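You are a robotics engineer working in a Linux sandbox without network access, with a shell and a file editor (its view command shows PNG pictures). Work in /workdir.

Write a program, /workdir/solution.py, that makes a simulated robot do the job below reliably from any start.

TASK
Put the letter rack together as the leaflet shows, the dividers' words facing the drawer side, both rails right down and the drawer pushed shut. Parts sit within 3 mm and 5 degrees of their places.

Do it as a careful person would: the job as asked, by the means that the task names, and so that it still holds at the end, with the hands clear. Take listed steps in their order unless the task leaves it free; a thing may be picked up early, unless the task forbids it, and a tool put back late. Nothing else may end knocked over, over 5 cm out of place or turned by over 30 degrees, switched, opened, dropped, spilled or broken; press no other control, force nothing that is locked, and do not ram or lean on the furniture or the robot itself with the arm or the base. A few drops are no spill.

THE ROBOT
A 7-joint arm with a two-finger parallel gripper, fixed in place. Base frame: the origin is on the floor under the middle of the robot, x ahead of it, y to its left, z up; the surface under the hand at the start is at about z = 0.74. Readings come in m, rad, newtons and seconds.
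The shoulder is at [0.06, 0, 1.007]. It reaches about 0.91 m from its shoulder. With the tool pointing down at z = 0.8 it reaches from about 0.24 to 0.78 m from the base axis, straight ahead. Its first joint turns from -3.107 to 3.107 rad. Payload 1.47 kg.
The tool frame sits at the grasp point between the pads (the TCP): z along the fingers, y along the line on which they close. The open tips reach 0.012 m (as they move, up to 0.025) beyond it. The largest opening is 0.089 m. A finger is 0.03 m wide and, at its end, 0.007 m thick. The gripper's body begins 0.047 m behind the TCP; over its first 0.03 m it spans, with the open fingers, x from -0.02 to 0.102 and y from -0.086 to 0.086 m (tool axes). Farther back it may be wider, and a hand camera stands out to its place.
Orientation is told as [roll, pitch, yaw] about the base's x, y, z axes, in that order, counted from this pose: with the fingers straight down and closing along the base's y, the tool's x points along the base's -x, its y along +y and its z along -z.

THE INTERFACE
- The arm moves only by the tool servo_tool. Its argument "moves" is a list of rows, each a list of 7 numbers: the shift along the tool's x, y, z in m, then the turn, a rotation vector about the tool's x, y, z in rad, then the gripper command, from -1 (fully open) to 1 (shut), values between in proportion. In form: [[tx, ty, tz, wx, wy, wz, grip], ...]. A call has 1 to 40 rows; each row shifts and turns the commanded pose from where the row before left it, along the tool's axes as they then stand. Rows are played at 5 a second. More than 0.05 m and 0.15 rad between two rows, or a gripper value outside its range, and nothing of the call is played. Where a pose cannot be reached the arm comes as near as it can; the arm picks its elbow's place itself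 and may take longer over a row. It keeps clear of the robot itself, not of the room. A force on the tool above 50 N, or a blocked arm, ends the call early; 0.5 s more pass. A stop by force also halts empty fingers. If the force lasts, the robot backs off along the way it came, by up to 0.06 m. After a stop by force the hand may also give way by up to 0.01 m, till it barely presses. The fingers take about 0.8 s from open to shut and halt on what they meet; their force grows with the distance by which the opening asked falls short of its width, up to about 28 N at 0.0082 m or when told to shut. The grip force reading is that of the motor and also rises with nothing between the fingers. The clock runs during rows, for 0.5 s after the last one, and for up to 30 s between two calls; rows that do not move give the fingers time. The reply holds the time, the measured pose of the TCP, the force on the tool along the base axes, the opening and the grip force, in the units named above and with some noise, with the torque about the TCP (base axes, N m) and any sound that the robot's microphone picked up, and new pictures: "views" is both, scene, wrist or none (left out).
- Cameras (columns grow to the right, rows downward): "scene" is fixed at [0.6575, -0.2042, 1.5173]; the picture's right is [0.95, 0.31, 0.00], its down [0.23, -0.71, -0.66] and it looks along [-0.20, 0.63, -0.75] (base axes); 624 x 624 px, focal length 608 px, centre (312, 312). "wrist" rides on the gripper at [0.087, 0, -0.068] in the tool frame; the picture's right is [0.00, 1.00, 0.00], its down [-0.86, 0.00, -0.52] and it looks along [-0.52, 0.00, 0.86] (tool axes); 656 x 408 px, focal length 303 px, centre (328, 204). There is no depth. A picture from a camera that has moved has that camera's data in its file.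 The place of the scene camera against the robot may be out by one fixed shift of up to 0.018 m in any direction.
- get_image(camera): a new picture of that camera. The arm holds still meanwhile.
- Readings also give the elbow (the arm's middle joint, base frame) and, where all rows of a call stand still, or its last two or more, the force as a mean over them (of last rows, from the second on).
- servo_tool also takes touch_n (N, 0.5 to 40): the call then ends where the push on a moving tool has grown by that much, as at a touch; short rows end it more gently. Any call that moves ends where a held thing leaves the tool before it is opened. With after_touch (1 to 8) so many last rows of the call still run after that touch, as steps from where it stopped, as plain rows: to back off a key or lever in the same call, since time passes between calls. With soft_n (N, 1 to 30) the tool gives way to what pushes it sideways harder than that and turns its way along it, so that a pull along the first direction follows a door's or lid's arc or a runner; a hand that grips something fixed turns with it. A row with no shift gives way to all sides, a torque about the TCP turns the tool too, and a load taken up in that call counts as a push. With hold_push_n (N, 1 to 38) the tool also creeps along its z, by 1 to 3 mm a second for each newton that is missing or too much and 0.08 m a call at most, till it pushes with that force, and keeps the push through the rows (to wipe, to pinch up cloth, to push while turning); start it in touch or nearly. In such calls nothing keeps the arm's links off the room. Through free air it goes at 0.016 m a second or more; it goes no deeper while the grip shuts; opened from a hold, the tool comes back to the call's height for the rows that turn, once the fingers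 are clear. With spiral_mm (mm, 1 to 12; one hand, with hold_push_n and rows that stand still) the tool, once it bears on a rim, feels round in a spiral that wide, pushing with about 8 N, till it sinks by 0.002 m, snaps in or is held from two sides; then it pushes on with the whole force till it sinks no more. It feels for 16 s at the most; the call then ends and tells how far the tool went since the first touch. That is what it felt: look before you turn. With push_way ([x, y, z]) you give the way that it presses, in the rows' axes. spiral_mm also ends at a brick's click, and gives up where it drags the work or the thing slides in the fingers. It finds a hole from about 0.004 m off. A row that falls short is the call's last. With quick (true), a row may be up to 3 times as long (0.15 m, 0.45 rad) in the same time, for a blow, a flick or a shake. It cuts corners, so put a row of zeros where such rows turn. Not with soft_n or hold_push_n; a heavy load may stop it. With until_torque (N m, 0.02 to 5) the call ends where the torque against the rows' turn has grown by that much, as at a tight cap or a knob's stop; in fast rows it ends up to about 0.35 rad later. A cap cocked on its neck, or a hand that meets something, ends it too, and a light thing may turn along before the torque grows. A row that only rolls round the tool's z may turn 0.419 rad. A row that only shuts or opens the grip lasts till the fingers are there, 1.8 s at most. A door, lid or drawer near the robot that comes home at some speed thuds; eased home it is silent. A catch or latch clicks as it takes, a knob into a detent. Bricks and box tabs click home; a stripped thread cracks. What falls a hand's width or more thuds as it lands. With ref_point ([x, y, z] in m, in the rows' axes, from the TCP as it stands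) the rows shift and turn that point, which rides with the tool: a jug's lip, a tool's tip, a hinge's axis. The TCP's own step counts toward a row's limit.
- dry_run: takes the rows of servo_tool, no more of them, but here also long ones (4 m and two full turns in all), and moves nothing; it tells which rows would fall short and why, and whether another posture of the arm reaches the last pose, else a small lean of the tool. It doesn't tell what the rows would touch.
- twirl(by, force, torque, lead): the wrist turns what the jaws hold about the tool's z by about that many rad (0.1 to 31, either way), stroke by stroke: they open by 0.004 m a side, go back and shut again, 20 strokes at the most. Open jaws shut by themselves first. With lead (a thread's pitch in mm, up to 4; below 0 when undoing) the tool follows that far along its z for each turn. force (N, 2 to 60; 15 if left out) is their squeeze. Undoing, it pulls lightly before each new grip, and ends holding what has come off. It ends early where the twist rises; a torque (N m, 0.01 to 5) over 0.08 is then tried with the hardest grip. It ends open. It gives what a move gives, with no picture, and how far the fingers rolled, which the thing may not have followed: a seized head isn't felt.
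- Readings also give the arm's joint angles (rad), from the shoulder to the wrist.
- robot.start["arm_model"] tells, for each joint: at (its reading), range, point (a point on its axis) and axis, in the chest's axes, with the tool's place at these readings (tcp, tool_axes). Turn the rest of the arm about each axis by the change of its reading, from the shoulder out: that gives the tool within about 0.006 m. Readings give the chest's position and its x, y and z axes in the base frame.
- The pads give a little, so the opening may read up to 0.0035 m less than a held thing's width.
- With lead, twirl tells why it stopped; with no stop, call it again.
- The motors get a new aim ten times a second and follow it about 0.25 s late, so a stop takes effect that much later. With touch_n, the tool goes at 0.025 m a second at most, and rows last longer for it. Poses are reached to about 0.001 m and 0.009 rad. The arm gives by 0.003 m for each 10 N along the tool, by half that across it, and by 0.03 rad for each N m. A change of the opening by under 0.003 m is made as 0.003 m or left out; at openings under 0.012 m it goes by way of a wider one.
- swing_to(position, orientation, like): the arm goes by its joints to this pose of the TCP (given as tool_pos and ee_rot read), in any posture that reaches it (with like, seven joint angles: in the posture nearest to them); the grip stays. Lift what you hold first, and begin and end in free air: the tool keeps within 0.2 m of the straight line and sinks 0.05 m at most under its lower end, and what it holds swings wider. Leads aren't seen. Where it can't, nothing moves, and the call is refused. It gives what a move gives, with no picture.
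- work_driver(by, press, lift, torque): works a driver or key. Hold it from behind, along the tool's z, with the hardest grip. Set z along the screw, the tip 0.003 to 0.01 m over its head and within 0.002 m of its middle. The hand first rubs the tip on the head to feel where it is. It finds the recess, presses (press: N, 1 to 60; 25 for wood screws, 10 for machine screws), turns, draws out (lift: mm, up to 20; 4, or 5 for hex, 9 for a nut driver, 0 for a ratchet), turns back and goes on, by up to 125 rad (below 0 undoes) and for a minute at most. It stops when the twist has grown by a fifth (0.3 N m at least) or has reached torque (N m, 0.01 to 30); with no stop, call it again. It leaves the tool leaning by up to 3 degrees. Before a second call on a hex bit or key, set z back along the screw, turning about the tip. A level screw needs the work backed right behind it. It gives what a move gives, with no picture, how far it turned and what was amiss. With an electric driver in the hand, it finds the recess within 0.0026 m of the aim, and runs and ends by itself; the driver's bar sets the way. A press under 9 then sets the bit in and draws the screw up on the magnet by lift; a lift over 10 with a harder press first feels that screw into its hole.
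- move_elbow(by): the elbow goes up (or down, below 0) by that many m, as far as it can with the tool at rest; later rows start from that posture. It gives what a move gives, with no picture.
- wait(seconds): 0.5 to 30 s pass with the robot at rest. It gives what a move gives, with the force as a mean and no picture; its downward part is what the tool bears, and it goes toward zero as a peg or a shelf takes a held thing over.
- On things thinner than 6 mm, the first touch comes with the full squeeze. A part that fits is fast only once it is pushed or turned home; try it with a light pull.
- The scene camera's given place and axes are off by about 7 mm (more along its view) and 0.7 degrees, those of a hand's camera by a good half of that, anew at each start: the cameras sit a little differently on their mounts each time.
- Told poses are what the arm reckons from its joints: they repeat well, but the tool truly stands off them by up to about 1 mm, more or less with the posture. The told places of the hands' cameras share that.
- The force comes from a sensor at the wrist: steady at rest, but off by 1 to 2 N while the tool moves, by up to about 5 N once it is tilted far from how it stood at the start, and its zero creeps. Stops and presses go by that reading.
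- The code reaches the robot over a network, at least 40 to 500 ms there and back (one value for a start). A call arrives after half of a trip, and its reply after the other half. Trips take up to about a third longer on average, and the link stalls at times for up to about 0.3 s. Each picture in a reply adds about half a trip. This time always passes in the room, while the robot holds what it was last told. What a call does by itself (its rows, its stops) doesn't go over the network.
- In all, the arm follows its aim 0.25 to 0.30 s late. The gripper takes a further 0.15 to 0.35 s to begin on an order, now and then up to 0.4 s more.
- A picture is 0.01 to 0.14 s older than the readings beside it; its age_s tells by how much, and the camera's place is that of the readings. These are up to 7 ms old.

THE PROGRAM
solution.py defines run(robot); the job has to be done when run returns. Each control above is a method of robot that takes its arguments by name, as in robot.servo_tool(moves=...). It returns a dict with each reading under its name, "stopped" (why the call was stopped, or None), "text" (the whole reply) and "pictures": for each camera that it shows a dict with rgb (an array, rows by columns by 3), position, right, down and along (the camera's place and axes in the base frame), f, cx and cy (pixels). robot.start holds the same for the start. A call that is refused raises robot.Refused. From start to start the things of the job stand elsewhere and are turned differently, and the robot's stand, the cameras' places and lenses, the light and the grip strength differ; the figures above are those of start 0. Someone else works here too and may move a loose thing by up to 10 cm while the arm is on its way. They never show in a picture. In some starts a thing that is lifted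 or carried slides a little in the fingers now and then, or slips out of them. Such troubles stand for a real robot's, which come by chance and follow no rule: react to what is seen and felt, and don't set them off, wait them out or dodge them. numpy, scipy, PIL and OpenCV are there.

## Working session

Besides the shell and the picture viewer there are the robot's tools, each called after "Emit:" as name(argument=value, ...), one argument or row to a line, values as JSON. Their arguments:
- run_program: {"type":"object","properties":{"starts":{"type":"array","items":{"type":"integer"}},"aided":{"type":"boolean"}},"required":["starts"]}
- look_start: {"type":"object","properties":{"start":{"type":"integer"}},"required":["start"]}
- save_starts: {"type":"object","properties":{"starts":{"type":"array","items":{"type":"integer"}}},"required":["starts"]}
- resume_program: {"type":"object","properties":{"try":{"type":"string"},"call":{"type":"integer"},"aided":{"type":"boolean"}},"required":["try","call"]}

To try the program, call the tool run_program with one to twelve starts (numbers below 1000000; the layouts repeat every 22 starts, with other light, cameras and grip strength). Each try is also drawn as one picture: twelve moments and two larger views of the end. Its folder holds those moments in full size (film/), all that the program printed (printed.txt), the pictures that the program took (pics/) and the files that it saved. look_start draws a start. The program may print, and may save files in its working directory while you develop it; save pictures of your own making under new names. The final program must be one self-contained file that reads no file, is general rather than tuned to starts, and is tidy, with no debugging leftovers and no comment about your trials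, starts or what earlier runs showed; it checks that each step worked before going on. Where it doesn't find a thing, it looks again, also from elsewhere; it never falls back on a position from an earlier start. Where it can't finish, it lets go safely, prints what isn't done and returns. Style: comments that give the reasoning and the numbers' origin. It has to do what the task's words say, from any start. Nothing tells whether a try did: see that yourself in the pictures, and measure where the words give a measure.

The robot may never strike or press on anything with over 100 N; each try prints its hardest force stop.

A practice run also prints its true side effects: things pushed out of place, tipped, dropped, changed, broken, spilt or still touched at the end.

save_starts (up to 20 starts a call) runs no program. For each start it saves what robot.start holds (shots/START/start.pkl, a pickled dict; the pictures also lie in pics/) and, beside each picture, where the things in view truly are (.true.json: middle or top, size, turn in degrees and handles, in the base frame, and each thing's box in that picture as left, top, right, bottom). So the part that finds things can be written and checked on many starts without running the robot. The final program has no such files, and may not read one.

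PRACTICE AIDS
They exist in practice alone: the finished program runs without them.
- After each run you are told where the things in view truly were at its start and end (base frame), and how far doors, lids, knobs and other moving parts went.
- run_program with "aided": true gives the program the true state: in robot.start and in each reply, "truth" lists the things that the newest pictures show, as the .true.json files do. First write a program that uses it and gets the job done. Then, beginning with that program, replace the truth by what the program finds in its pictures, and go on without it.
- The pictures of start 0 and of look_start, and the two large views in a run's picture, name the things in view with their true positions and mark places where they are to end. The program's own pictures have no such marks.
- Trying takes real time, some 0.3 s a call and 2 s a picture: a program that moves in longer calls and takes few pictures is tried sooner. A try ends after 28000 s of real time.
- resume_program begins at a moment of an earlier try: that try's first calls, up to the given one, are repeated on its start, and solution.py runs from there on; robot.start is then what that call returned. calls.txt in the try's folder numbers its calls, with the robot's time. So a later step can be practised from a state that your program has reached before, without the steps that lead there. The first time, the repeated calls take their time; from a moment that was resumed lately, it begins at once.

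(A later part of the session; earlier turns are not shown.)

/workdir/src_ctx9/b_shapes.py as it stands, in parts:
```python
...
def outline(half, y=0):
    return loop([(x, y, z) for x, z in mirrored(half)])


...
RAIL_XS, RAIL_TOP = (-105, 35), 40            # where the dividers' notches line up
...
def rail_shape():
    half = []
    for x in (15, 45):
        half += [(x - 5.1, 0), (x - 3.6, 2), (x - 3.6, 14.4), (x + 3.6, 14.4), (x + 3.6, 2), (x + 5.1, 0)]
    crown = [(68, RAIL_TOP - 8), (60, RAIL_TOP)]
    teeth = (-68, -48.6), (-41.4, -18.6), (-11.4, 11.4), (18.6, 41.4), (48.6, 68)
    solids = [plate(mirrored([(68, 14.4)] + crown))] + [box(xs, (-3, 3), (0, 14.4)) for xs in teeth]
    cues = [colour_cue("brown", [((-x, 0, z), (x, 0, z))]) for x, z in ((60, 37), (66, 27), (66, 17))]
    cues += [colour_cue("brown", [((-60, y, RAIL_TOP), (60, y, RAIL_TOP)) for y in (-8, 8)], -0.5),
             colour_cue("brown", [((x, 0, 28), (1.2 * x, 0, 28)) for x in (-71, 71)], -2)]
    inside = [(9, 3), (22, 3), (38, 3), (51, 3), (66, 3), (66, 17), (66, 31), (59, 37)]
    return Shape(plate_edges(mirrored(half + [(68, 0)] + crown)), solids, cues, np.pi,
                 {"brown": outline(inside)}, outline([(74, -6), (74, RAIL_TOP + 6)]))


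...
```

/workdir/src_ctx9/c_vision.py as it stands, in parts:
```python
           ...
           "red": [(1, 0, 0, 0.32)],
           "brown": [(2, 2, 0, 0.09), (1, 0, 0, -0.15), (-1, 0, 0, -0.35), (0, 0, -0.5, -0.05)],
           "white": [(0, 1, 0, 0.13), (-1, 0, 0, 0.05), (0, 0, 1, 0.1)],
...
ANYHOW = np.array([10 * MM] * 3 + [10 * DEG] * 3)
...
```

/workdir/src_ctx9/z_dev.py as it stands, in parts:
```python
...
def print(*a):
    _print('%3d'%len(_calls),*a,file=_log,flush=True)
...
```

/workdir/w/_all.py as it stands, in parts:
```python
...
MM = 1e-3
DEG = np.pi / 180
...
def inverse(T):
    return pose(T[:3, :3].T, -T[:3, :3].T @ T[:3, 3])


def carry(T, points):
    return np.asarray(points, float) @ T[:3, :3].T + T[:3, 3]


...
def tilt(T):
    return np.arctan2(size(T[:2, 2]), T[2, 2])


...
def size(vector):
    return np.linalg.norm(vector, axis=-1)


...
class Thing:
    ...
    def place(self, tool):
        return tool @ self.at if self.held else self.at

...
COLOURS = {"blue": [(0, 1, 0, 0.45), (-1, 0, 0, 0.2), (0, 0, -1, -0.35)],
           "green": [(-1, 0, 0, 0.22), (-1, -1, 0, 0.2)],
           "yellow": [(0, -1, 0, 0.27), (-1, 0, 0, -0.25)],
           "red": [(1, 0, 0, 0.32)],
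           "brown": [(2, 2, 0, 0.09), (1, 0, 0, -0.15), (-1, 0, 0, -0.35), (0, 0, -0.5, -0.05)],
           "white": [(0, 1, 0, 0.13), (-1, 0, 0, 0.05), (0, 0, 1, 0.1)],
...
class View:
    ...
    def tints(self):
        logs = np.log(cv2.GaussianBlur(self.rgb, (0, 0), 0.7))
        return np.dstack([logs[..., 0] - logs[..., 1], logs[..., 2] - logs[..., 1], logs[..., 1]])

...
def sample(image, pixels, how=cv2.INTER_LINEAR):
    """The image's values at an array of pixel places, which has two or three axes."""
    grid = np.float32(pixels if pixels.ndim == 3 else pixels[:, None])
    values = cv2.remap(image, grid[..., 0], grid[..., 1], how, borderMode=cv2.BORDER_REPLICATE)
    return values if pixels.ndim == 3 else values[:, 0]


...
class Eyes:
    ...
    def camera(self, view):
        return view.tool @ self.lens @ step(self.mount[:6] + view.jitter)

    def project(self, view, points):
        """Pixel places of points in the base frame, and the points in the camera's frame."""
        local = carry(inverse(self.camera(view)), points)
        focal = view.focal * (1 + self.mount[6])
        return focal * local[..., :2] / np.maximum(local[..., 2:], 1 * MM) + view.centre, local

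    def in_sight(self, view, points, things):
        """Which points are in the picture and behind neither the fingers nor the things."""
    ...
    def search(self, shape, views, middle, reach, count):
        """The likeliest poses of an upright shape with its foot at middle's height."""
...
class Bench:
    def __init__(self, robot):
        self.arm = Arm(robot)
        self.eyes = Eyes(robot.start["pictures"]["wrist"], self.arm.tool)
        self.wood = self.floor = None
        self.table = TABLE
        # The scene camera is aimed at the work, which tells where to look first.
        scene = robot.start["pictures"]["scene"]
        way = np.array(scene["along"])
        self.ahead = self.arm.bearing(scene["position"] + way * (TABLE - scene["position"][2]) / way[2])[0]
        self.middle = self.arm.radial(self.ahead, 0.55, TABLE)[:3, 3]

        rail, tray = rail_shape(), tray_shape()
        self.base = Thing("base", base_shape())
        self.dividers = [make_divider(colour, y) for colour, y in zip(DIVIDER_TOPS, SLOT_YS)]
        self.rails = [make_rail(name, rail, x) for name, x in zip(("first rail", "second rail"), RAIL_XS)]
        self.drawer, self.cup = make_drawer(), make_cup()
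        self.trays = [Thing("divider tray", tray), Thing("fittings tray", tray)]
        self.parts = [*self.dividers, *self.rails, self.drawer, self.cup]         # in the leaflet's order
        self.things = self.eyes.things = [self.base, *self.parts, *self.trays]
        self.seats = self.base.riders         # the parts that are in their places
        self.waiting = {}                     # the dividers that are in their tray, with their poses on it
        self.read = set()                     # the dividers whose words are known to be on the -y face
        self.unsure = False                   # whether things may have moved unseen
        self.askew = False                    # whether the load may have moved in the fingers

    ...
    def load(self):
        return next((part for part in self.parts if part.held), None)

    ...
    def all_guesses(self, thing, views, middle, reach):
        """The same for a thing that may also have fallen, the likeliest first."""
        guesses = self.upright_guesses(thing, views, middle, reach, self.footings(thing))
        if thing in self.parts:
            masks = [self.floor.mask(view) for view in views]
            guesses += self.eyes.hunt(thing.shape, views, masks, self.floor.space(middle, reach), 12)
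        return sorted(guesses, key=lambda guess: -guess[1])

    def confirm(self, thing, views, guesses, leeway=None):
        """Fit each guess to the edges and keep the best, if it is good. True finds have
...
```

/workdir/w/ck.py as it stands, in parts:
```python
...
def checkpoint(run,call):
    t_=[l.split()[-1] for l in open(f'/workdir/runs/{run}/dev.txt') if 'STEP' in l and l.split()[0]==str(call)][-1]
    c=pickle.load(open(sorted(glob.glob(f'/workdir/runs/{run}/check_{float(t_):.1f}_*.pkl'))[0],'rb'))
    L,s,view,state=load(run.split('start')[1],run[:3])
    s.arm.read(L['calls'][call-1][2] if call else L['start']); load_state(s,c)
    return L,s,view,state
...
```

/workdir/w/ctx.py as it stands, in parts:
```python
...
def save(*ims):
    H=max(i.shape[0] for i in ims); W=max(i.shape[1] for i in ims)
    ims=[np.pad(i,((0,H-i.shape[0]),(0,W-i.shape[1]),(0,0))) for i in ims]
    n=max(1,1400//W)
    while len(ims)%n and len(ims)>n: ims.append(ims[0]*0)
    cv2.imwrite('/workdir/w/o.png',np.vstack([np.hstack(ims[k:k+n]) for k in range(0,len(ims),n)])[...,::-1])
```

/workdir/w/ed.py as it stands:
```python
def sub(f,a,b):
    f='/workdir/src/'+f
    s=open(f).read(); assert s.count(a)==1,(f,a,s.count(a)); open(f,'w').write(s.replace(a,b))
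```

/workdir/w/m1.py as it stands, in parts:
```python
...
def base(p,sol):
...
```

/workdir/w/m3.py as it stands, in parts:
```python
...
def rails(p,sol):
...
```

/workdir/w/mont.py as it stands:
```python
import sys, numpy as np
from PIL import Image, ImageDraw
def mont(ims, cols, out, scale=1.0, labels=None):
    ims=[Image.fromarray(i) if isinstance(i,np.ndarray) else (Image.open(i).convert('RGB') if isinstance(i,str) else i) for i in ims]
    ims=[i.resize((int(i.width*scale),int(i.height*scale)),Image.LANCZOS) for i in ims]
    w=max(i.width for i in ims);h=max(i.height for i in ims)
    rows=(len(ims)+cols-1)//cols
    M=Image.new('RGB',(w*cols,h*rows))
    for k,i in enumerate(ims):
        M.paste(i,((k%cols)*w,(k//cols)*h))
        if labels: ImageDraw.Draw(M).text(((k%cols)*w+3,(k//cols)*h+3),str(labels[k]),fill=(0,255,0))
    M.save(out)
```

View /workdir/w/o.png

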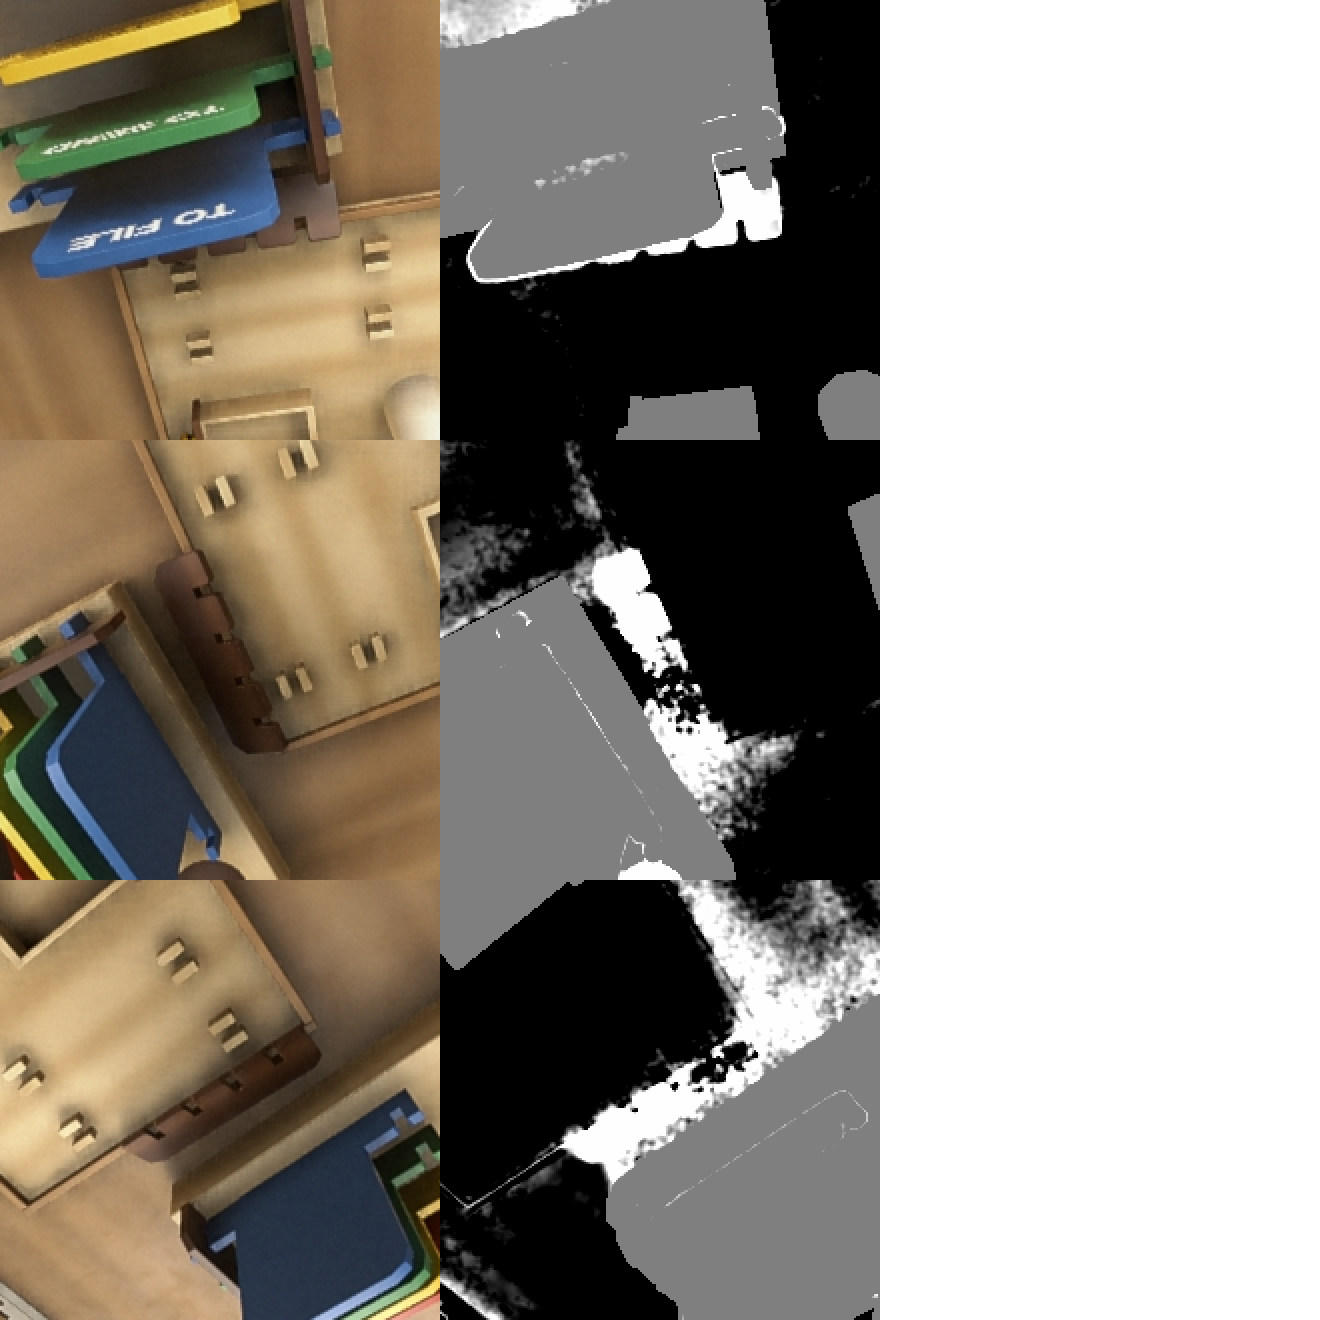

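```bash
cd /workdir && awk '$1>=196 && $1<=232' runs/028_start104/dev.txt | grep -v "measure \(blue\|green\|yellow\|red\|first\|second\|fitt\|pen\)" | cut -c1-170; echo; awk '$1>=538 && $1<=547' runs/028_start101/dev.txt | cut -c1-170; echo;  awk '$1>=200 && $1<=240' runs/028_start111/dev.txt | grep -v "measure \(blue\|green\|yellow\|red\|first\|second\|fitt\|pen\)"| cut -c1-170; echo; awk '$1>=168 && $1<=356' runs/028_start101/dev.txt | grep -v "measure \(blue\|yellow\|red\|first\|second\|fitt\|pen\|base\|drawer\)" | cut -c1-170
```

```text
196     measure base 0.91 (1: 0.91) [-0.068 -0.079  1.651 -0.163  0.095  0.006]
196   CHECK second rail 0.94 [ 0.494 -0.405  0.135  0.006  0.102 -0.277]
196 STEP fetch drawer t 510.9
196   room 4.3 [ 0.305  0.651  0.78   0.132 -0.323  0.388]
201     measure drawer 0.90 (1: 0.90) [ 0.129  0.37   0.182 -0.002 -0.008 -0.165]
203     measure drawer 0.92 (1: 0.92) [-0.473 -0.198  0.723  0.005 -0.021 -0.025]
204   LOSE drawer  [690.221 203.713   6.926]
204 Mishap: the fingers met something at the drawer
207 STEP find_drawer drawer t 535.4
215   confirm drawer: [0.53 0.51 0.51 0.51] 0.62 0.85
215   found drawer [ 8.909 46.853 -0.726] 6.200817380631718 0.2875363286002579
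215 STEP review t 555.7
223     measure base 0.86 (1: 0.86) [-0.2   -0.401 -0.626  0.045  0.095  0.033]
223     measure drawer 0.88 (1: 0.88) [ 0.825  0.091 -0.113 -0.006  0.006  0.077]
223 STEP fetch drawer t 580.7
223   room 4.3 [ 0.368  0.675  0.78   0.096 -0.336  0.277]
227     measure drawer 0.91 (1: 0.91) [ 0.32   0.19   0.323  0.001 -0.013 -0.364]
229     measure drawer 0.93 (1: 0.93) [-0.374 -0.146  0.614 -0.    -0.015  0.228]
231   took drawer: opening 50.0 [-1.23  0.01 -0.86] [ 0.26   0.248  0.197 -0.     0.001 -0.095]
232 STEP put_drawer drawer t 606.5

542     measure drawer 0.89 (1: 0.89) [ 0.601  0.244 -0.015  0.01   0.005  0.645]
544     measure drawer 0.92 (1: 0.92) [-0.385 -0.042  0.225  0.006 -0.01   0.   ]
545   LOSE drawer  [ 636.522 -356.914    6.5  ]
545 Mishap: the fingers met something at the drawer

205     left 4.0 push 1.8 slide [0. 0. 0.] [-1.13  1.45  0.94]
206     left 3.0 push 2.2 slide [0. 0. 0.] [-1.32  1.78  1.14]
207     left 3.0 push -0.0 slide (0, 0, 1.5) [ 0.04 -0.02 -0.18]
208     left 2.0 push 0.0 slide (0, 0, 1.5) [ 0.    0.04 -0.17]
209     left 1.0 push -0.0 slide (0, 0, 1.5) [ 0.   -0.03 -0.16]
210     left 0.0 push -0.0 slide (0, 0, 1.5) [ 0.05 -0.02 -0.13]
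211     left 0.0 push -0.1 slide (0, 0, 1.5) [ 0.08 -0.02 -0.13]
211   entered [  0.22  -74.424   1.727  -0.084  -0.172  -0.025] [ 0.08 -0.02 -0.13]
212   in [ -0.13  -43.847   2.149  -0.199  -0.118  -0.12 ] False [-0.6   0.88 -2.52]
214 STEP shut_drawer drawer t 607.2
218   shut [ -0.369 -39.1     0.771   0.189  -0.05    0.16 ] True [-0.1  -0.12  0.18]
222     measure base 0.86 (1: 0.86) [-0.261 -0.176  0.017  0.053  0.039  0.354]
222   CHECK drawer 0.16 [-0.036 -0.028 -0.025  0.013 -0.005 -0.011]
222   LOSE drawer  [531.609 -43.139   7.403]
222 Mishap: the drawer is not in its place
224 STEP find_drawer drawer t 634.0
226     measure base 0.83 (1: 0.83) [0.006 0.127 0.112 0.099 0.027 0.045]
226     measure drawer 0.92 (8: 0.35) [ -0.815 -37.164  -0.323   1.054  -0.132  -0.007]
226 STEP review t 636.3
234     measure base 0.84 (1: 0.84) [ 0.01   0.057  0.458 -0.052  0.047 -0.123]
234     measure drawer 0.80 (1: 0.80) [ 0.156 -0.347  0.494 -0.031  0.003 -0.178]
234 STEP shut_drawer drawer t 657.2
239   shut [ 0.172 -0.147  0.226  0.183 -0.074 -0.001] True [-1.02  1.14  0.04]

168     measure green divider 0.92 (1: 0.92) [-0.195 -1.52   0.048 -0.251  0.08  -0.119]
168 STEP fetch green divider t 462.1
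168   set up: stage 1 width 28 [-65.91   25.623  26.   ] [ 0.252  0.681  0.788  0.754 -0.206  1.097]
172     measure green divider 0.90 (1: 0.90) [ 0.465 -0.641 -0.16   0.076  0.099  0.181]
175     measure green divider 0.92 (1: 0.92) [-0.124  0.217 -0.106 -0.054  0.071  0.075]
177   took green divider: opening 27.9 [-0.75 -0.37 -1.15] [-0.413  0.575 -0.081  0.077 -0.119  0.088]
178 STEP set_down green divider t 488.2
178   set down at [0.385 0.344 0.829] 119.26119856255052 [0.69  0.486 0.874 0.527 0.739 0.049]
180     measure green divider 0.94 (6: 0.24) [ -0.82  -10.711   0.721  -0.024  -0.215 -10.877]
183   set down [-0.92   0.843 -0.222 -0.186  0.047  0.012] [-0.34 -0.3   1.55]
185 STEP review t 530.6
193     measure green divider 0.80 (1: 0.80) [-1.111  1.605 -1.098  0.393  0.037 -0.799]
193 STEP fetch green divider t 547.2
193   set up: stage 1 width 6 [-87.366   0.     11.664] [ 0.703  0.465  0.901 -0.009  0.016 -1.746]
196     measure green divider 0.94 (1: 0.94) [ 0.017 -1.029  0.972 -0.216 -0.262  0.676]
198     measure green divider 0.95 (1: 0.95) [-0.079 -0.193 -0.104 -0.    -0.    -0.036]
200   took green divider: opening 5.9 [-0.44 -0.38  0.4 ] [-0.383 -0.694 -0.215  0.238  0.114 -0.009]
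201 STEP set_down green divider t 569.9
201   set down at [0.385 0.394 0.829] 119.26119856255052 [ 0.782  0.495  0.9   -0.014  0.004 -1.829]
205   set down [-1.362  1.084  0.079 -0.038 -0.179  0.11 ] [-0.25 -0.03  0.41]
207 STEP review t 583.8
215     measure green divider 0.77 (1: 0.77) [-2.238 -0.26  -0.926  0.12   0.092 -0.221]
215 STEP fetch green divider t 601.7
215   set up: stage 1 width 6 [-87.366   0.     11.664] [ 0.779  0.496  0.902 -0.013  0.006 -1.824]
218     measure green divider 0.94 (1: 0.94) [ 1.364 -0.461  0.453  0.085  0.016  0.183]
220     measure green divider 0.95 (1: 0.95) [-0.066 -0.032  0.133 -0.026 -0.03   0.005]
222   took green divider: opening 5.9 [-0.49  0.21  0.57] [ 0.157  0.063  0.26  -0.113 -0.151  0.033]
223 STEP set_down green divider t 624.2
223   set down at [0.374 0.41  0.829] 119.26119856255052 [ 0.815  0.516  0.899 -0.01  -0.001 -1.513]
227   set down [-1.373  0.621  0.236  0.073 -0.215  0.041] [-0.02 -0.09  0.86]
229 STEP review t 636.7
237     measure green divider 0.92 (1: 0.92) [-1.687 -0.032 -1.277  0.167  0.115 -0.171]
237 STEP fetch green divider t 653.8
237   set up: stage 0 width 6 [-88.175   0.     34.815] [ 0.775  0.518  0.891  0.958  0.094 -1.477]
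241     measure green divider 0.93 (1: 0.93) [ 1.172 -0.687  0.991  0.141  0.116  0.01 ]
243     measure green divider 0.93 (1: 0.93) [ 0.188 -0.102 -0.214 -0.164 -0.005 -0.021]
245   took green divider: opening 5.9 [-0.92 -0.01 -1.58] [ 1.103 -0.845 -0.57   0.029  0.095  0.02 ]
246 STEP set_down green divider t 679.0
246   set down at [0.407 0.406 0.738] 0.0 [ 0.959  0.46   0.774 -0.641 -0.917 -0.61 ]
250   set down [ 0.106 -0.338  1.743 -0.05  -0.305 -0.245] [-0.13  0.41  0.54]
252 STEP review t 699.6
260     measure green divider 0.04 (39: 0.04) [-1.38  -0.988  0.012  0.083 -0.001 -0.369]
260   LOSE green divider  [406.115 404.811   0.01 ]
260 STEP find green divider t 718.8
267   confirm green divider: [0.89 0.8  0.71 0.54] 0.97 0.92
267   found green divider [-11.651  -0.424   2.784] 2.7933671192121867 89.61146930066643
267 STEP fetch green divider t 744.6
267   set up: stage 1 width 28 [-65.91   25.623  26.   ] [ 0.943  0.461  0.767 -0.593 -0.506 -0.855]
271     measure green divider 0.94 (1: 0.94) [1.269 0.682 0.538 0.26  0.143 0.32 ]
273     measure green divider 0.95 (1: 0.95) [-0.354  0.45  -0.265  0.099  0.025  0.095]
275   took green divider: opening 27.9 [ 0.52 -0.16  3.23] [ 0.367 -0.457  0.125 -0.037  0.119  0.079]
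276 STEP set_down green divider t 782.2
276   set down at [0.4   0.45  0.829] 119.26119856255052 [ 0.819  0.548  0.874  0.806  0.41  -0.429]
278     measure green divider 0.92 (1: 0.92) [-0.827  0.92   0.335  0.093  0.121 -0.206]
281   set down [-1.067  0.873  0.012 -0.003  0.035  0.018] [0.11 0.38 0.8 ]
283 STEP review t 807.3
291     measure green divider 0.73 (1: 0.73) [ 0.09   0.762 -1.118  0.388  0.043 -0.482]
291 STEP fetch green divider t 824.6
291   set up: stage 0 width 6 [-50.175   0.    102.815] [ 0.753  0.494  0.823  0.812 -0.524  0.985]
295     measure green divider 0.89 (1: 0.89) [-0.815 -0.496 -0.119 -0.542 -0.386  0.536]
297     measure green divider 0.90 (1: 0.90) [ 0.147 -0.212  0.17   0.037 -0.033 -0.002]
299   took green divider: opening 5.9 [-0.99  0.25 -1.33] [-0.437 -0.248  0.576  0.298 -0.145  0.098]
300 STEP set_down green divider t 851.9
300   set down at [0.407 0.406 0.738] 0.0 [ 0.949  0.553  0.841 -1.02   0.462  1.146]
301 Mishap: the hand was stopped on its way (stopped in row 3: the held thing left the tool; the commanded pose is now the measured one)
302   LOSE green divider held [400.68  449.049 164.418]
303 STEP find green divider t 858.3
311   confirm green divider: [0.69 0.59 0.46 0.32] 0.78 0.89
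311   found green divider [  6.6   -28.538 -72.755] 91.66336107112049 119.24046556806655
311 STEP review t 876.6
319     measure green divider 0.70 (1: 0.70) [ 0.518 -0.17  -1.094  0.017  0.155 -0.228]
319 STEP fetch green divider t 903.7
319   set up: stage 1 width 6 [-87.366   0.     11.664] [ 0.803  0.513  0.901 -0.011  0.012  0.939]
322     measure green divider 0.93 (1: 0.93) [ 0.992  0.306  0.691 -0.09   0.145  0.018]
324     measure green divider 0.94 (1: 0.94) [-0.458 -0.239 -0.445  0.004 -0.168  0.208]
326   took green divider: opening 5.9 [-0.24 -0.22  0.74] [ 1.006 -0.486  0.517  0.079  0.078 -0.211]
327 STEP set_down green divider t 926.8
327   set down at [0.415 0.45  0.829] 119.26119856255052 [ 0.856  0.528  0.899 -0.006  0.01   0.54 ]
331   set down [-0.951  0.314 -0.604 -0.167 -0.141 -0.093] [-0.52 -0.19  0.53]
333 STEP review t 939.2
341     measure green divider 0.82 (1: 0.82) [-0.529 -0.029 -0.611  0.032  0.18   0.01 ]
341 STEP fetch green divider t 956.1
341   set up: stage 0 width 6 [-20.454   0.    105.796] [ 0.804  0.485  0.796  0.62  -0.915  0.595]
345     measure green divider 0.92 (1: 0.92) [-1.349  0.269 -0.697 -0.28  -0.204 -0.036]
347     measure green divider 0.92 (1: 0.92) [-0.1   -0.147 -0.101  0.088  0.033 -0.033]
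349   took green divider: opening 5.9 [-0.1   0.23 -0.92] [-0.014  0.65   0.283 -0.024  0.068  0.1  ]
350 STEP set_down green divider t 983.1
350   set down at [0.407 0.406 0.738] 0.0 [ 0.899  0.542  0.844 -0.908  0.358  1.195]
354   set down [ 0.673  0.845  0.996 -0.064 -0.046  0.031] [-0.3   0.03  0.96]
356 STEP review t 1005.5
```

```bash
cd /workdir/w && cat lib.py && cat > t22.py <<'E'
# tints of rail faces against the background, from logged three-view finds and reviews
from ck import *
import sys
rng=np.random.default_rng(0)
P=[];N=[]
for d in sorted(glob.glob('/workdir/runs/02[48]_start*')+glob.glob('/workdir/runs/021_start*')):
    run=d.split('/')[-1]
    if not os.path.exists(d+'/log.pkl'): continue
    L,J,view,state=load(run.split('start')[1],run[:3])
    last={}
    for f in L['fits']: last[f['call']]=f
    calls=[c for c,f in last.items() if all(v[0] is not None for v in f['after'].values()) and f['q'][0]>.7]
    n=0
    for c in rng.permutation(calls)[:14]:
        f=last[c]; J.eyes.mount=f['mount'].copy(); J.seats.clear()
        for t in J.things: t.at,t.held=f['after'][t.name]
        J.table=J.base.at[2,3]
        for vc in f['views']:
            v=view(vc); T=v.tints(); eye=J.eyes.camera(v)[:3,3]
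            for r in J.rails:
                if r.held: continue
                at=r.place(v.tool); side=np.sign(carry(inverse(at),eye)[1])
                way=carry(inverse(at),eye); 
                if abs(way[1])/size(way)<0.3 or size(way)<0.15: continue
                pts=carry(at,np.array([(x,3*side,z) for x in range(-56,57,8) for z in (21,27,33)])*MM)
                s=J.eyes.in_sight(v,pts,J.things)
                if s.any(): P.append(np.c_[sample(T,J.eyes.project(v,pts[s])[0]),np.full(s.sum(),int(run.split('start')[1])),np.full(s.sum(),tilt(at)>.3)])
            # background: table near the things, trays, base
            for th,z in ((J.base,0),(J.trays[0],0),(J.trays[1],0),(J.trays[1],7),(J.trays[0],7),(J.base,42.5)):
                lim=th.shape.bounds.corners.max(0)[:2]+(0.05 if z==0 else 0)
                pts=carry(th.at,np.c_[rng.uniform(-1,1,(60,2))*lim,np.full(60,z*MM+1e-4)])
                s=J.eyes.in_sight(v,pts,J.things)
                for dx in ((3,0),(-3,0),(0,3),(0,-3)): s&=J.eyes.in_sight(v,pts+np.r_[dx,0]*MM,J.parts)
                if s.any(): N.append(np.c_[sample(T,J.eyes.project(v,pts[s])[0]),np.full(s.sum(),int(run.split('start')[1])),np.full(s.sum(),z)])
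    del L
P=np.vstack(P);N=np.vstack(N);print(P.shape,N.shape)
pickle.dump((P,N),open('brown.pkl','wb'))
E
time python t22.py
```

```text
import sys,glob,time
src=''.join(open(f).read() for f in sorted(glob.glob('/workdir/src/[a-y]_*.py')))
exec(compile(src,'/workdir/w/_all.py','exec')); open('/workdir/w/_all.py','w').write(src)
import pickle
from mont import mont
DOWN=pose(np.diag([-1.,1,-1]))
def toolpose(r): return pose(Rotation.from_euler('xyz',r['ee_rot']).as_matrix(),r['tool_pos'])@DOWN
def tpose(t): return shift(*t['centre'][:2],t['foot_top_z'][0])@turn(z=t['yaw']*DEG)
def overlay(eyes,view,things,scale=1,crop=False):
    im=np.clip(view.rgb*[160,125,90],0,255).astype(np.uint8); im=cv2.resize(im,None,fx=scale,fy=scale,interpolation=cv2.INTER_CUBIC); allp=[]
    for t in things:
        idx,n,miss,c=eyes.match(view,t,list(set(things+eyes.things)),1.5)
        px=eyes.project(view,carry(t.place(view.tool),t.shape.points[idx]))[0]; allp+=list(px)
        for p,m,k in zip(px,miss,c):
            col=(0,255,0) if abs(m)<.7 and k>.05 else ((255,0,0) if k>.05 else (255,0,255))
            cv2.circle(im,tuple(((p+.5)*scale-.5).round().astype(int)),int(scale>=3),col,-1)
    if crop and allp:
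        lo=np.maximum((np.min(allp,0)-12)*scale,0).astype(int); hi=((np.max(allp,0)+12)*scale).astype(int); im=im[lo[1]:hi[1],lo[0]:hi[0]]
    return im
(11404, 5) (46347, 5)
real	0m35.070s
user	0m33.870s
sys	0m1.122s
```

```bash
cd /workdir/w && cat > t23.py <<'E'
from ctx import *
P,N=pickle.load(open('brown.pkl','rb'))
def sc(X,rows):
    r=np.float32(rows); return np.clip((X[:,:3]@r[:,:3].T-r[:,3]).min(-1)/0.1+0.5,0,1)
print('old',sc(P,COLOURS['brown']).mean(),sc(P[P[:,4]>0],COLOURS['brown']).mean(),sc(N,COLOURS['brown']).mean())
ims=[]
for a,b,lim in ((0,1,((-.3,.7),(-.8,.6))),(0,2,((-.3,.7),(-2.5,.6))),(1,2,((-.8,.6),(-2.5,.6))),(3,2,((-.8,.8),(-2.5,.6)))):
    im=np.zeros((300,300,3))
    for X,ch in ((P,0),(N,1),(P[P[:,4]>0],2)):
        X=np.c_[X[:,:3],X[:,0]+X[:,1]]
        h=np.histogram2d(X[:,b],X[:,a],150,lim[::-1])[0]; im[...,ch]=cv2.resize(np.log1p(h)/np.log1p(h.max())*255+60*(h>0),(300,300),interpolation=0)[::-1]
    im=cv2.resize(im.clip(0,255).astype(np.uint8),None,fx=2,fy=2,interpolation=0)
    for v in np.arange(-2.4,.8,.2):
        x=int((v-lim[0][0])/np.ptp(lim[0])*600); y=int(600-(v-lim[1][0])/np.ptp(lim[1])*600)
        cv2.putText(im,'%.1f'%v,(x-10,595),0,.35,(255,255,255)); cv2.putText(im,'%.1f'%v,(2,y+4),0,.35,(255,255,255))
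    ims.append(im)
save(*ims)
E
python t23.py
```

```text
old 0.7757013398037242 0.9965296600913179 0.07110800961841393
```

View /workdir/w/o.png

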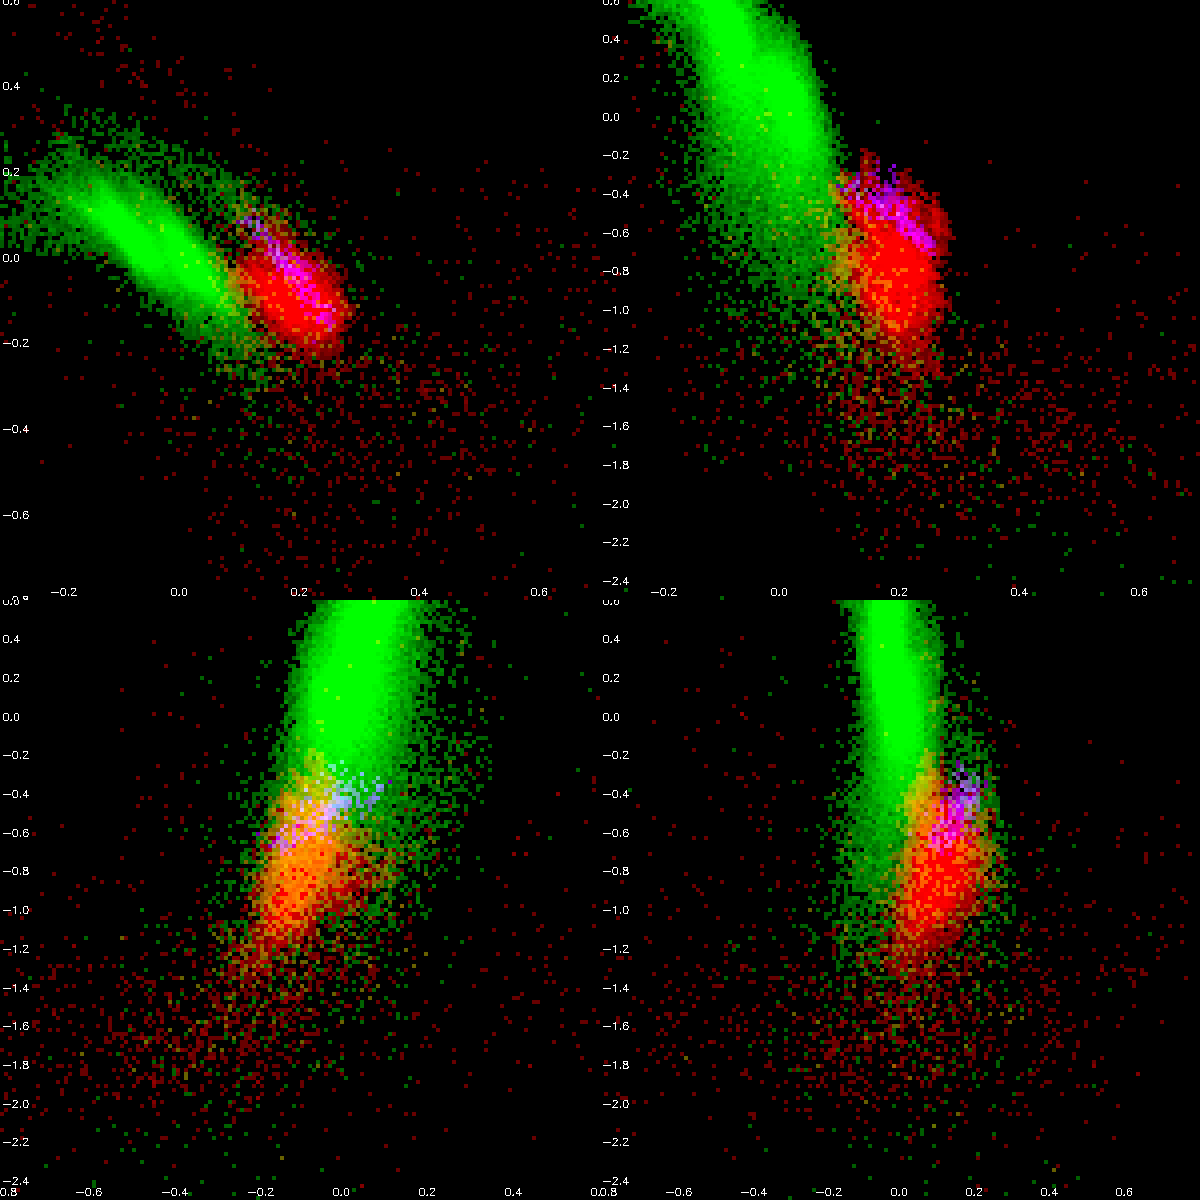

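```bash
cd /workdir/w && cat > t24.py <<'E'
from ctx import *
from scipy.optimize import minimize
P,N=pickle.load(open('brown.pkl','rb'))
def sc(X,rows):
    r=np.float32(rows); return np.clip((X[:,:3]@r[:,:3].T-r[:,3]).min(-1)/0.1+0.5,0,1)
F=P[P[:,4]>0]; S=N[N[:,2]<-.2]
def loss(w):
    f=lambda X,s:np.log1p(np.exp(np.clip(-s*(X[:,:3]@w[:3]-w[3]),-30,4))).mean()
    return f(P,1)+.5*f(F,1)+f(N,-1)+.7*f(S,-1)
w=minimize(loss,[10,5,-2,1]).x; print(w,w/w[0]*2)
for rows in (COLOURS['brown'],[list(w/w[0]*2),(-1,0,0,-.35),(0,0,-.5,-.05)],[(2,.7,-.1,.26),(-1,0,-.1,-.29),(0,0,-1,.1)],[(2,.8,-.15,.28),(-1,0,-.1,-.29),(0,0,-1,.15)],[(2,.8,-.15,.28),(1,0,0,0),(-1,0,-.1,-.29),(0,0,-1,.15)]):
    print(np.round(rows,2).tolist(),'\n   rail %.3f fallen %.3f back %.3f shade %.3f'%tuple(sc(X,rows).mean() for X in (P,F,N,S)),'worst start rail %.2f shade %.2f'%(min(sc(P[P[:,3]==s],rows).mean() for s in set(P[:,3])),max(sc(S[S[:,3]==s],rows).mean() for s in set(S[:,3]))))
E
python t24.py
```

```text
[96.191  5.662  0.305  9.689] [2.    0.118 0.006 0.201]
[[2.0, 2.0, 0.0, 0.09], [1.0, 0.0, 0.0, -0.15], [-1.0, 0.0, 0.0, -0.35], [0.0, 0.0, -0.5, -0.05]] 
   rail 0.776 fallen 0.997 back 0.071 shade 0.212 worst start rail 0.36 shade 0.51
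[[2.0, 0.12, 0.01, 0.2], [-1.0, 0.0, 0.0, -0.35], [0.0, 0.0, -0.5, -0.05]] 
   rail 0.908 fallen 0.992 back 0.011 shade 0.075 worst start rail 0.56 shade 0.15
[[2.0, 0.7, -0.1, 0.26], [-1.0, 0.0, -0.1, -0.29], [0.0, 0.0, -1.0, 0.1]] 
   rail 0.887 fallen 0.999 back 0.012 shade 0.078 worst start rail 0.58 shade 0.16
[[2.0, 0.8, -0.15, 0.28], [-1.0, 0.0, -0.1, -0.29], [0.0, 0.0, -1.0, 0.15]] 
   rail 0.893 fallen 1.000 back 0.013 shade 0.086 worst start rail 0.62 shade 0.18
[[2.0, 0.8, -0.15, 0.28], [1.0, 0.0, 0.0, 0.0], [-1.0, 0.0, -0.1, -0.29], [0.0, 0.0, -1.0, 0.15]] 
   rail 0.888 fallen 1.000 back 0.013 shade 0.085 worst start rail 0.61 shade 0.18
```

```bash
cd /workdir/w && cat > t25.py <<'E'
# first search for rails and drawer, with two colour rules
from ck import *
import lib
old=COLOURS['brown']; new=[(2,.4,0,.18),(-1,0,-.1,-.29),(0,1,-.15,-.25),(0,0,-1,.1)]
for d in sorted(glob.glob('/workdir/runs/028_start*')+glob.glob('/workdir/runs/021_start*')):
    run=d.split('/')[-1]
    L,J,view,state=load(run.split('start')[1],run[:3])
    c=[f for f in L['fits'] if 'first rail' in f['loose']][0]; 
    end=[f for f in L['fits'] if f['call']==c['call']][-1]
    views=[view(v) for v in c['views']]; o=[]
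    for rule in (old,new):
        COLOURS['brown']=rule
        state(c['call'],[id(f) for f in L['fits'] if f['call']==c['call']].index(id(c)))
        for t in (*J.rails,J.drawer): t.at=None
        mid=end['after']['drawer'][0][:3,3]*.5+end['after']['first rail'][0][:3,3]*.5
        for t,n in ((J.rails[0],2),(J.drawer,1)):
            g=J.eyes.search(t.shape,views,np.r_[mid[:2],J.table+6*MM],.16,n+1)
            o.append('%s'%np.round([s for _,s in g],2))
        o.append('|')
    print(run,*o,flush=True)
E
time python t25.py
```

```text
021_start26 [0.81 0.78 0.63] [0.59 0.28] | [0.54 0.38 0.02] [0.53 0.22] |
021_start27 [0.78 0.64 0.05] [0.55 0.38] | [0.27 0.25 0.04] [0.5  0.25] |
021_start28 [0.81 0.78 0.07] [0.51 0.28] | [ 0.22  0.2  -0.04] [0.42 0.39] |
021_start29 [0.8  0.7  0.16] [0.55 0.28] | [0.32 0.27 0.01] [0.44 0.22] |
021_start30 [0.73 0.69 0.28] [0.56 0.24] | [ 0.18  0.16 -0.07] [0.44 0.23] |
021_start31 [0.75 0.66 0.04] [0.6 0.4] | [0.31 0.27 0.  ] [0.54 0.4 ] |
021_start32 [0.79 0.77 0.36] [0.61 0.28] | [0.36 0.31 0.02] [0.51 0.21] |
021_start33 [0.73 0.6  0.31] [0.61 0.31] | [ 0.55  0.43 -0.04] [0.46 0.42] |
021_start34 [0.79 0.58 0.03] [0.55 0.26] | [ 0.22  0.2  -0.01] [0.49 0.22] |
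021_start35 [0.64 0.56 0.3 ] [0.62 0.41] | [ 0.21  0.18 -0.13] [0.51 0.41] |
021_start36 [0.73 0.57 0.51] [0.63 0.41] | [0.39 0.3  0.01] [0.57 0.41] |
021_start37 [0.45 0.41 0.19] [0.61 0.2 ] | [ 0.04  0.01 -0.11] [0.5  0.17] |
028_start100 [0.82 0.76 0.26] [0.57 0.26] | [0.35 0.32 0.01] [0.52 0.23] |
028_start101 [0.74 0.73 0.05] [0.55 0.41] | [0.44 0.36 0.02] [0.48 0.41] |
028_start102 [0.76 0.71 0.08] [0.53 0.43] | [0.44 0.41 0.01] [0.44 0.43] |
028_start103 [0.72 0.62 0.16] [0.64 0.24] | [ 0.24  0.16 -0.09] [0.52 0.17] |
028_start104 [0.72 0.58 0.24] [0.61 0.26] | [ 0.25  0.18 -0.09] [0.49 0.23] |
028_start105 [0.55 0.47 0.27] [0.63 0.24] | [ 0.27  0.15 -0.15] [0.52 0.18] |
028_start106 [0.82 0.82 0.2 ] [0.56 0.27] | [0.47 0.35 0.02] [0.49 0.22] |
028_start107 [0.78 0.74 0.12] [0.6  0.24] | [ 0.26  0.21 -0.03] [0.52 0.21] |
028_start108 [0.83 0.72 0.1 ] [0.59 0.27] | [ 0.23  0.19 -0.01] [0.48 0.22] |
028_start109 [0.81 0.79 0.5 ] [0.54 0.28] | [ 0.23  0.21 -0.04] [0.44 0.4 ] |
028_start110 [0.8  0.79 0.07] [0.5  0.29] | [ 0.35  0.26 -0.02] [0.44 0.4 ] |
028_start111 [0.74 0.65 0.36] [0.58 0.38] | [ 0.25  0.22 -0.08] [0.47 0.38] |
real	1m19.253s
user	1m18.451s
sys	0m1.195s
```

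```bash
cd /workdir/w && cat > t25.py <<'E'
# first search for rails and drawer, with several colour rules
from ck import *
import lib
rest=[(1,0,0,-.15),(-1,0,-.1,-.29),(0,0,-.5,-.05)]
rules=[COLOURS['brown']]+[[r]+rest for r in ((2,1.6,-.1,.13),(2,1.6,-.15,.18),(2,1.3,-.1,.16),(2,1.6,-.25,.2),(2,2,-.2,.16))]
P,N=pickle.load(open('brown.pkl','rb')); S=N[N[:,2]<-.2]
def sc(X,rows):
    r=np.float32(rows); return np.clip((X[:,:3]@r[:,:3].T-r[:,3]).min(-1)/0.1+0.5,0,1).mean()
R=[]
for d in sorted(glob.glob('/workdir/runs/028_start*')+glob.glob('/workdir/runs/021_start*')):
    run=d.split('/')[-1]
    L,J,view,state=load(run.split('start')[1],run[:3])
    c=[f for f in L['fits'] if 'first rail' in f['loose']][0]; 
    end=[f for f in L['fits'] if f['call']==c['call']][-1]
    views=[view(v) for v in c['views']]; o=[]
    for rule in rules:
        COLOURS['brown']=rule
        state(c['call'],[id(f) for f in L['fits'] if f['call']==c['call']].index(id(c)))
        for t in (*J.rails,J.drawer): t.at=None
        mid=end['after']['drawer'][0][:3,3]*.5+end['after']['first rail'][0][:3,3]*.5
        o.append([s for t,n in ((J.rails[0],2),(J.drawer,1)) for _,s in J.eyes.search(t.shape,views,np.r_[mid[:2],J.table+6*MM],.16,n+1)])
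    R.append(o)
R=np.array(R)
for k,rule in enumerate(rules): print(rule[0],'rail %.2f back %.3f shade %.2f'%(sc(P,rule),sc(N,rule),sc(S,rule)),'mean',R[:,k].mean(0).round(2),'min',R[:,k].min(0).round(2),'gap',(R[:,k,1]-R[:,k,2]).min().round(2))
E
time python t25.py
```

```text
(2, 2, 0, 0.09) rail 0.78 back 0.071 shade 0.21 mean [0.75 0.67 0.22 0.58 0.3 ] min [0.45 0.41 0.03 0.5  0.2 ] gap 0.06
(2, 1.6, -0.1, 0.13) rail 0.91 back 0.041 shade 0.20 mean [0.77 0.73 0.13 0.56 0.3 ] min [0.61 0.57 0.03 0.48 0.2 ] gap 0.25
(2, 1.6, -0.15, 0.18) rail 0.90 back 0.026 shade 0.15 mean [0.74 0.69 0.08 0.53 0.31] min [ 0.57  0.55 -0.    0.42  0.2 ] gap 0.37
(2, 1.3, -0.1, 0.16) rail 0.92 back 0.023 shade 0.14 mean [0.73 0.68 0.08 0.54 0.3 ] min [ 0.57  0.55 -0.    0.45  0.2 ] gap 0.49
(2, 1.6, -0.25, 0.2) rail 0.93 back 0.034 shade 0.21 mean [0.76 0.71 0.11 0.53 0.31] min [0.68 0.64 0.04 0.41 0.22] gap 0.31
(2, 2, -0.2, 0.16) rail 0.91 back 0.049 shade 0.25 mean [0.78 0.73 0.18 0.55 0.31] min [0.65 0.57 0.05 0.44 0.21] gap 0.27
real	4m15.483s
user	4m10.658s
sys	0m3.160s
```

```bash
cd /workdir/w && python - <<'E'
from ed import sub
sub('c_vision.py','"brown": [(2, 2, 0, 0.09), (1, 0, 0, -0.15), (-1, 0, 0, -0.35), (0, 0, -0.5, -0.05)],','"brown": [(2, 1.3, -0.1, 0.16), (1, 0, 0, -0.15), (-1, 0, -0.1, -0.29), (0, 0, -0.5, -0.05)],')
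E
cat > t15.py <<'E'
from ck import *
import lib,sys
cases=[('027',25,54,'drawer'),('027',25,81,'drawer'),('027',25,108,'drawer'),('027',26,37,'drawer'),('027',36,48,'drawer'),('027',33,80,'drawer'),('027',29,59,'drawer'),('027',23,47,'drawer'),('027',23,108,'pen cup'),('027',23,136,'pen cup'),('027',33,154,'pen cup'),('024',31,396,'pen cup'),('024',31,413,'pen cup'),('028',108,327,'pen cup')]
cases+=[('028',107,175,'second rail'),('028',107,202,'second rail'),('028',108,218,'first rail'),('024',26,270,'first rail'),('024',23,282,'first rail'),('024',23,316,'first rail'),('024',23,55,'blue divider'),('024',23,70,'green divider'),('024',26,127,'red divider'),('024',28,97,'green divider'),('024',28,297,'first rail'),('024',28,377,'second rail'),('024',30,154,'green divider'),('024',31,196,'first rail'),('024',27,71,'blue divider')]
if os.path.exists('cases.txt'): cases+=[eval(l) for l in open('cases.txt')]
for run,st,c,name in cases:
    if sys.argv[1:] and not any(a in name or a==run for a in sys.argv[1:]): continue
    steps=[int(l.split()[0]) for l in open(f'/workdir/runs/{run}_start{st}/dev.txt') if 'STEP find' in l and int(l.split()[0])<c]
    L,J,view,state=checkpoint(f'{run}_start{st}',steps[-1])
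    f=[f for f in L['fits'] if f['call']>=c and len(f['views'])==3][0]; views=[view(v) for v in f['views']]
    t=[t for t in J.things if t.name==name][0]; mid=t.last if t.last is not None else f['before'][name][0][:3,3]
    t.at=None; t0=time.time(); out=[]; lib.print=lambda *a:out.append(a[0])
    ok=J.confirm(t,views,J.all_guesses(t,views,mid,.2),ANYHOW)
    print(st,c,out[-1][9:],ok and (round(tilt(t.at)/DEG),round((t.at[2,3]-J.table)/MM)),'%.0fs'%(time.time()-t0),flush=True)
E
python t15.py rail drawer; python - <<'E'
from ed import sub
sub('b_shapes.py','''{"brown": outline(inside)}, outline([(74, -6), (74, RAIL_TOP + 6)]))''','''{"brown": outline(inside), "edge": outline([(68, 0)] + crown)}, outline([(74, -6), (74, RAIL_TOP + 6)]))''')
E
echo with edges; python t15.py rail
```

```text
25 54  drawer: [0.66 0.64 0.36 0.35] 0.73 0.91 (38, 35) 10s
25 81  drawer: [0.66 0.66 0.38 0.38] 0.73 0.90 (38, 36) 10s
25 108  drawer: [0.68 0.38 0.22 0.18] 0.76 0.90 (38, 36) 10s
26 37  drawer: [0.5  0.48 0.09 0.08] 0.56 0.88 (11, 7) 5s
36 48  drawer: [0.44 0.38 0.37 0.36] 0.52 0.85 (10, 15) 9s
33 80  drawer: [0.51 0.49 0.49 0.46] 0.60 0.84 (0, 46) 9s
29 59  drawer: [0.51 0.5  0.42 0.42] 0.60 0.86 (0, 6) 8s
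23 47  drawer: [0.52 0.41 0.12 0.11] 0.58 0.89 (0, 0) 5s
107 175  second rail: [0.18 0.16 0.16 0.15] 0.50 0.36 False 11s
107 202  second rail: [0.17 0.17 0.16 0.16] 0.50 0.34 False 13s
108 218  first rail: [0.57 0.49 0.18 0.18] 0.65 0.87 (0, 6) 8s
26 270  first rail: [0.75 0.75 0.47 0.29] 0.82 0.91 (90, 74) 5s
23 282  first rail: [0.56 0.56 0.53 0.4 ] 0.66 0.85 (34, 68) 8s
23 316  first rail: [0.55 0.53 0.51 0.46] 0.65 0.83 (35, 68) 7s
28 297  first rail: [0.56 0.42 0.15 0.14] 0.63 0.89 (8, 13) 7s
28 377  second rail: [0.52 0.48 0.15 0.14] 0.61 0.85 (1, 6) 8s
31 196  first rail: [0.74 0.69 0.16 0.14] 0.78 0.95 (0, 0) 9s
with edges
107 175  second rail: [0.23 0.22 0.2  0.18] 0.54 0.43 False 12s
107 202  second rail: [0.2  0.19 0.19 0.17] 0.54 0.37 False 13s
108 218  first rail: [0.57 0.49 0.18 0.18] 0.65 0.87 (0, 6) 9s
26 270  first rail: [0.67 0.66 0.63 0.61] 0.73 0.91 (90, 74) 8s
23 282  first rail: [0.61 0.4  0.36 0.34] 0.72 0.86 (34, 68) 9s
23 316  first rail: [0.6  0.59 0.51 0.39] 0.71 0.84 (35, 68) 9s
28 297  first rail: [0.56 0.42 0.2  0.18] 0.63 0.89 (8, 13) 9s
28 377  second rail: [0.52 0.5  0.48 0.45] 0.61 0.85 (1, 6) 8s
31 196  first rail: [0.74 0.69 0.21 0.19] 0.78 0.95 (0, 0) 10s
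```

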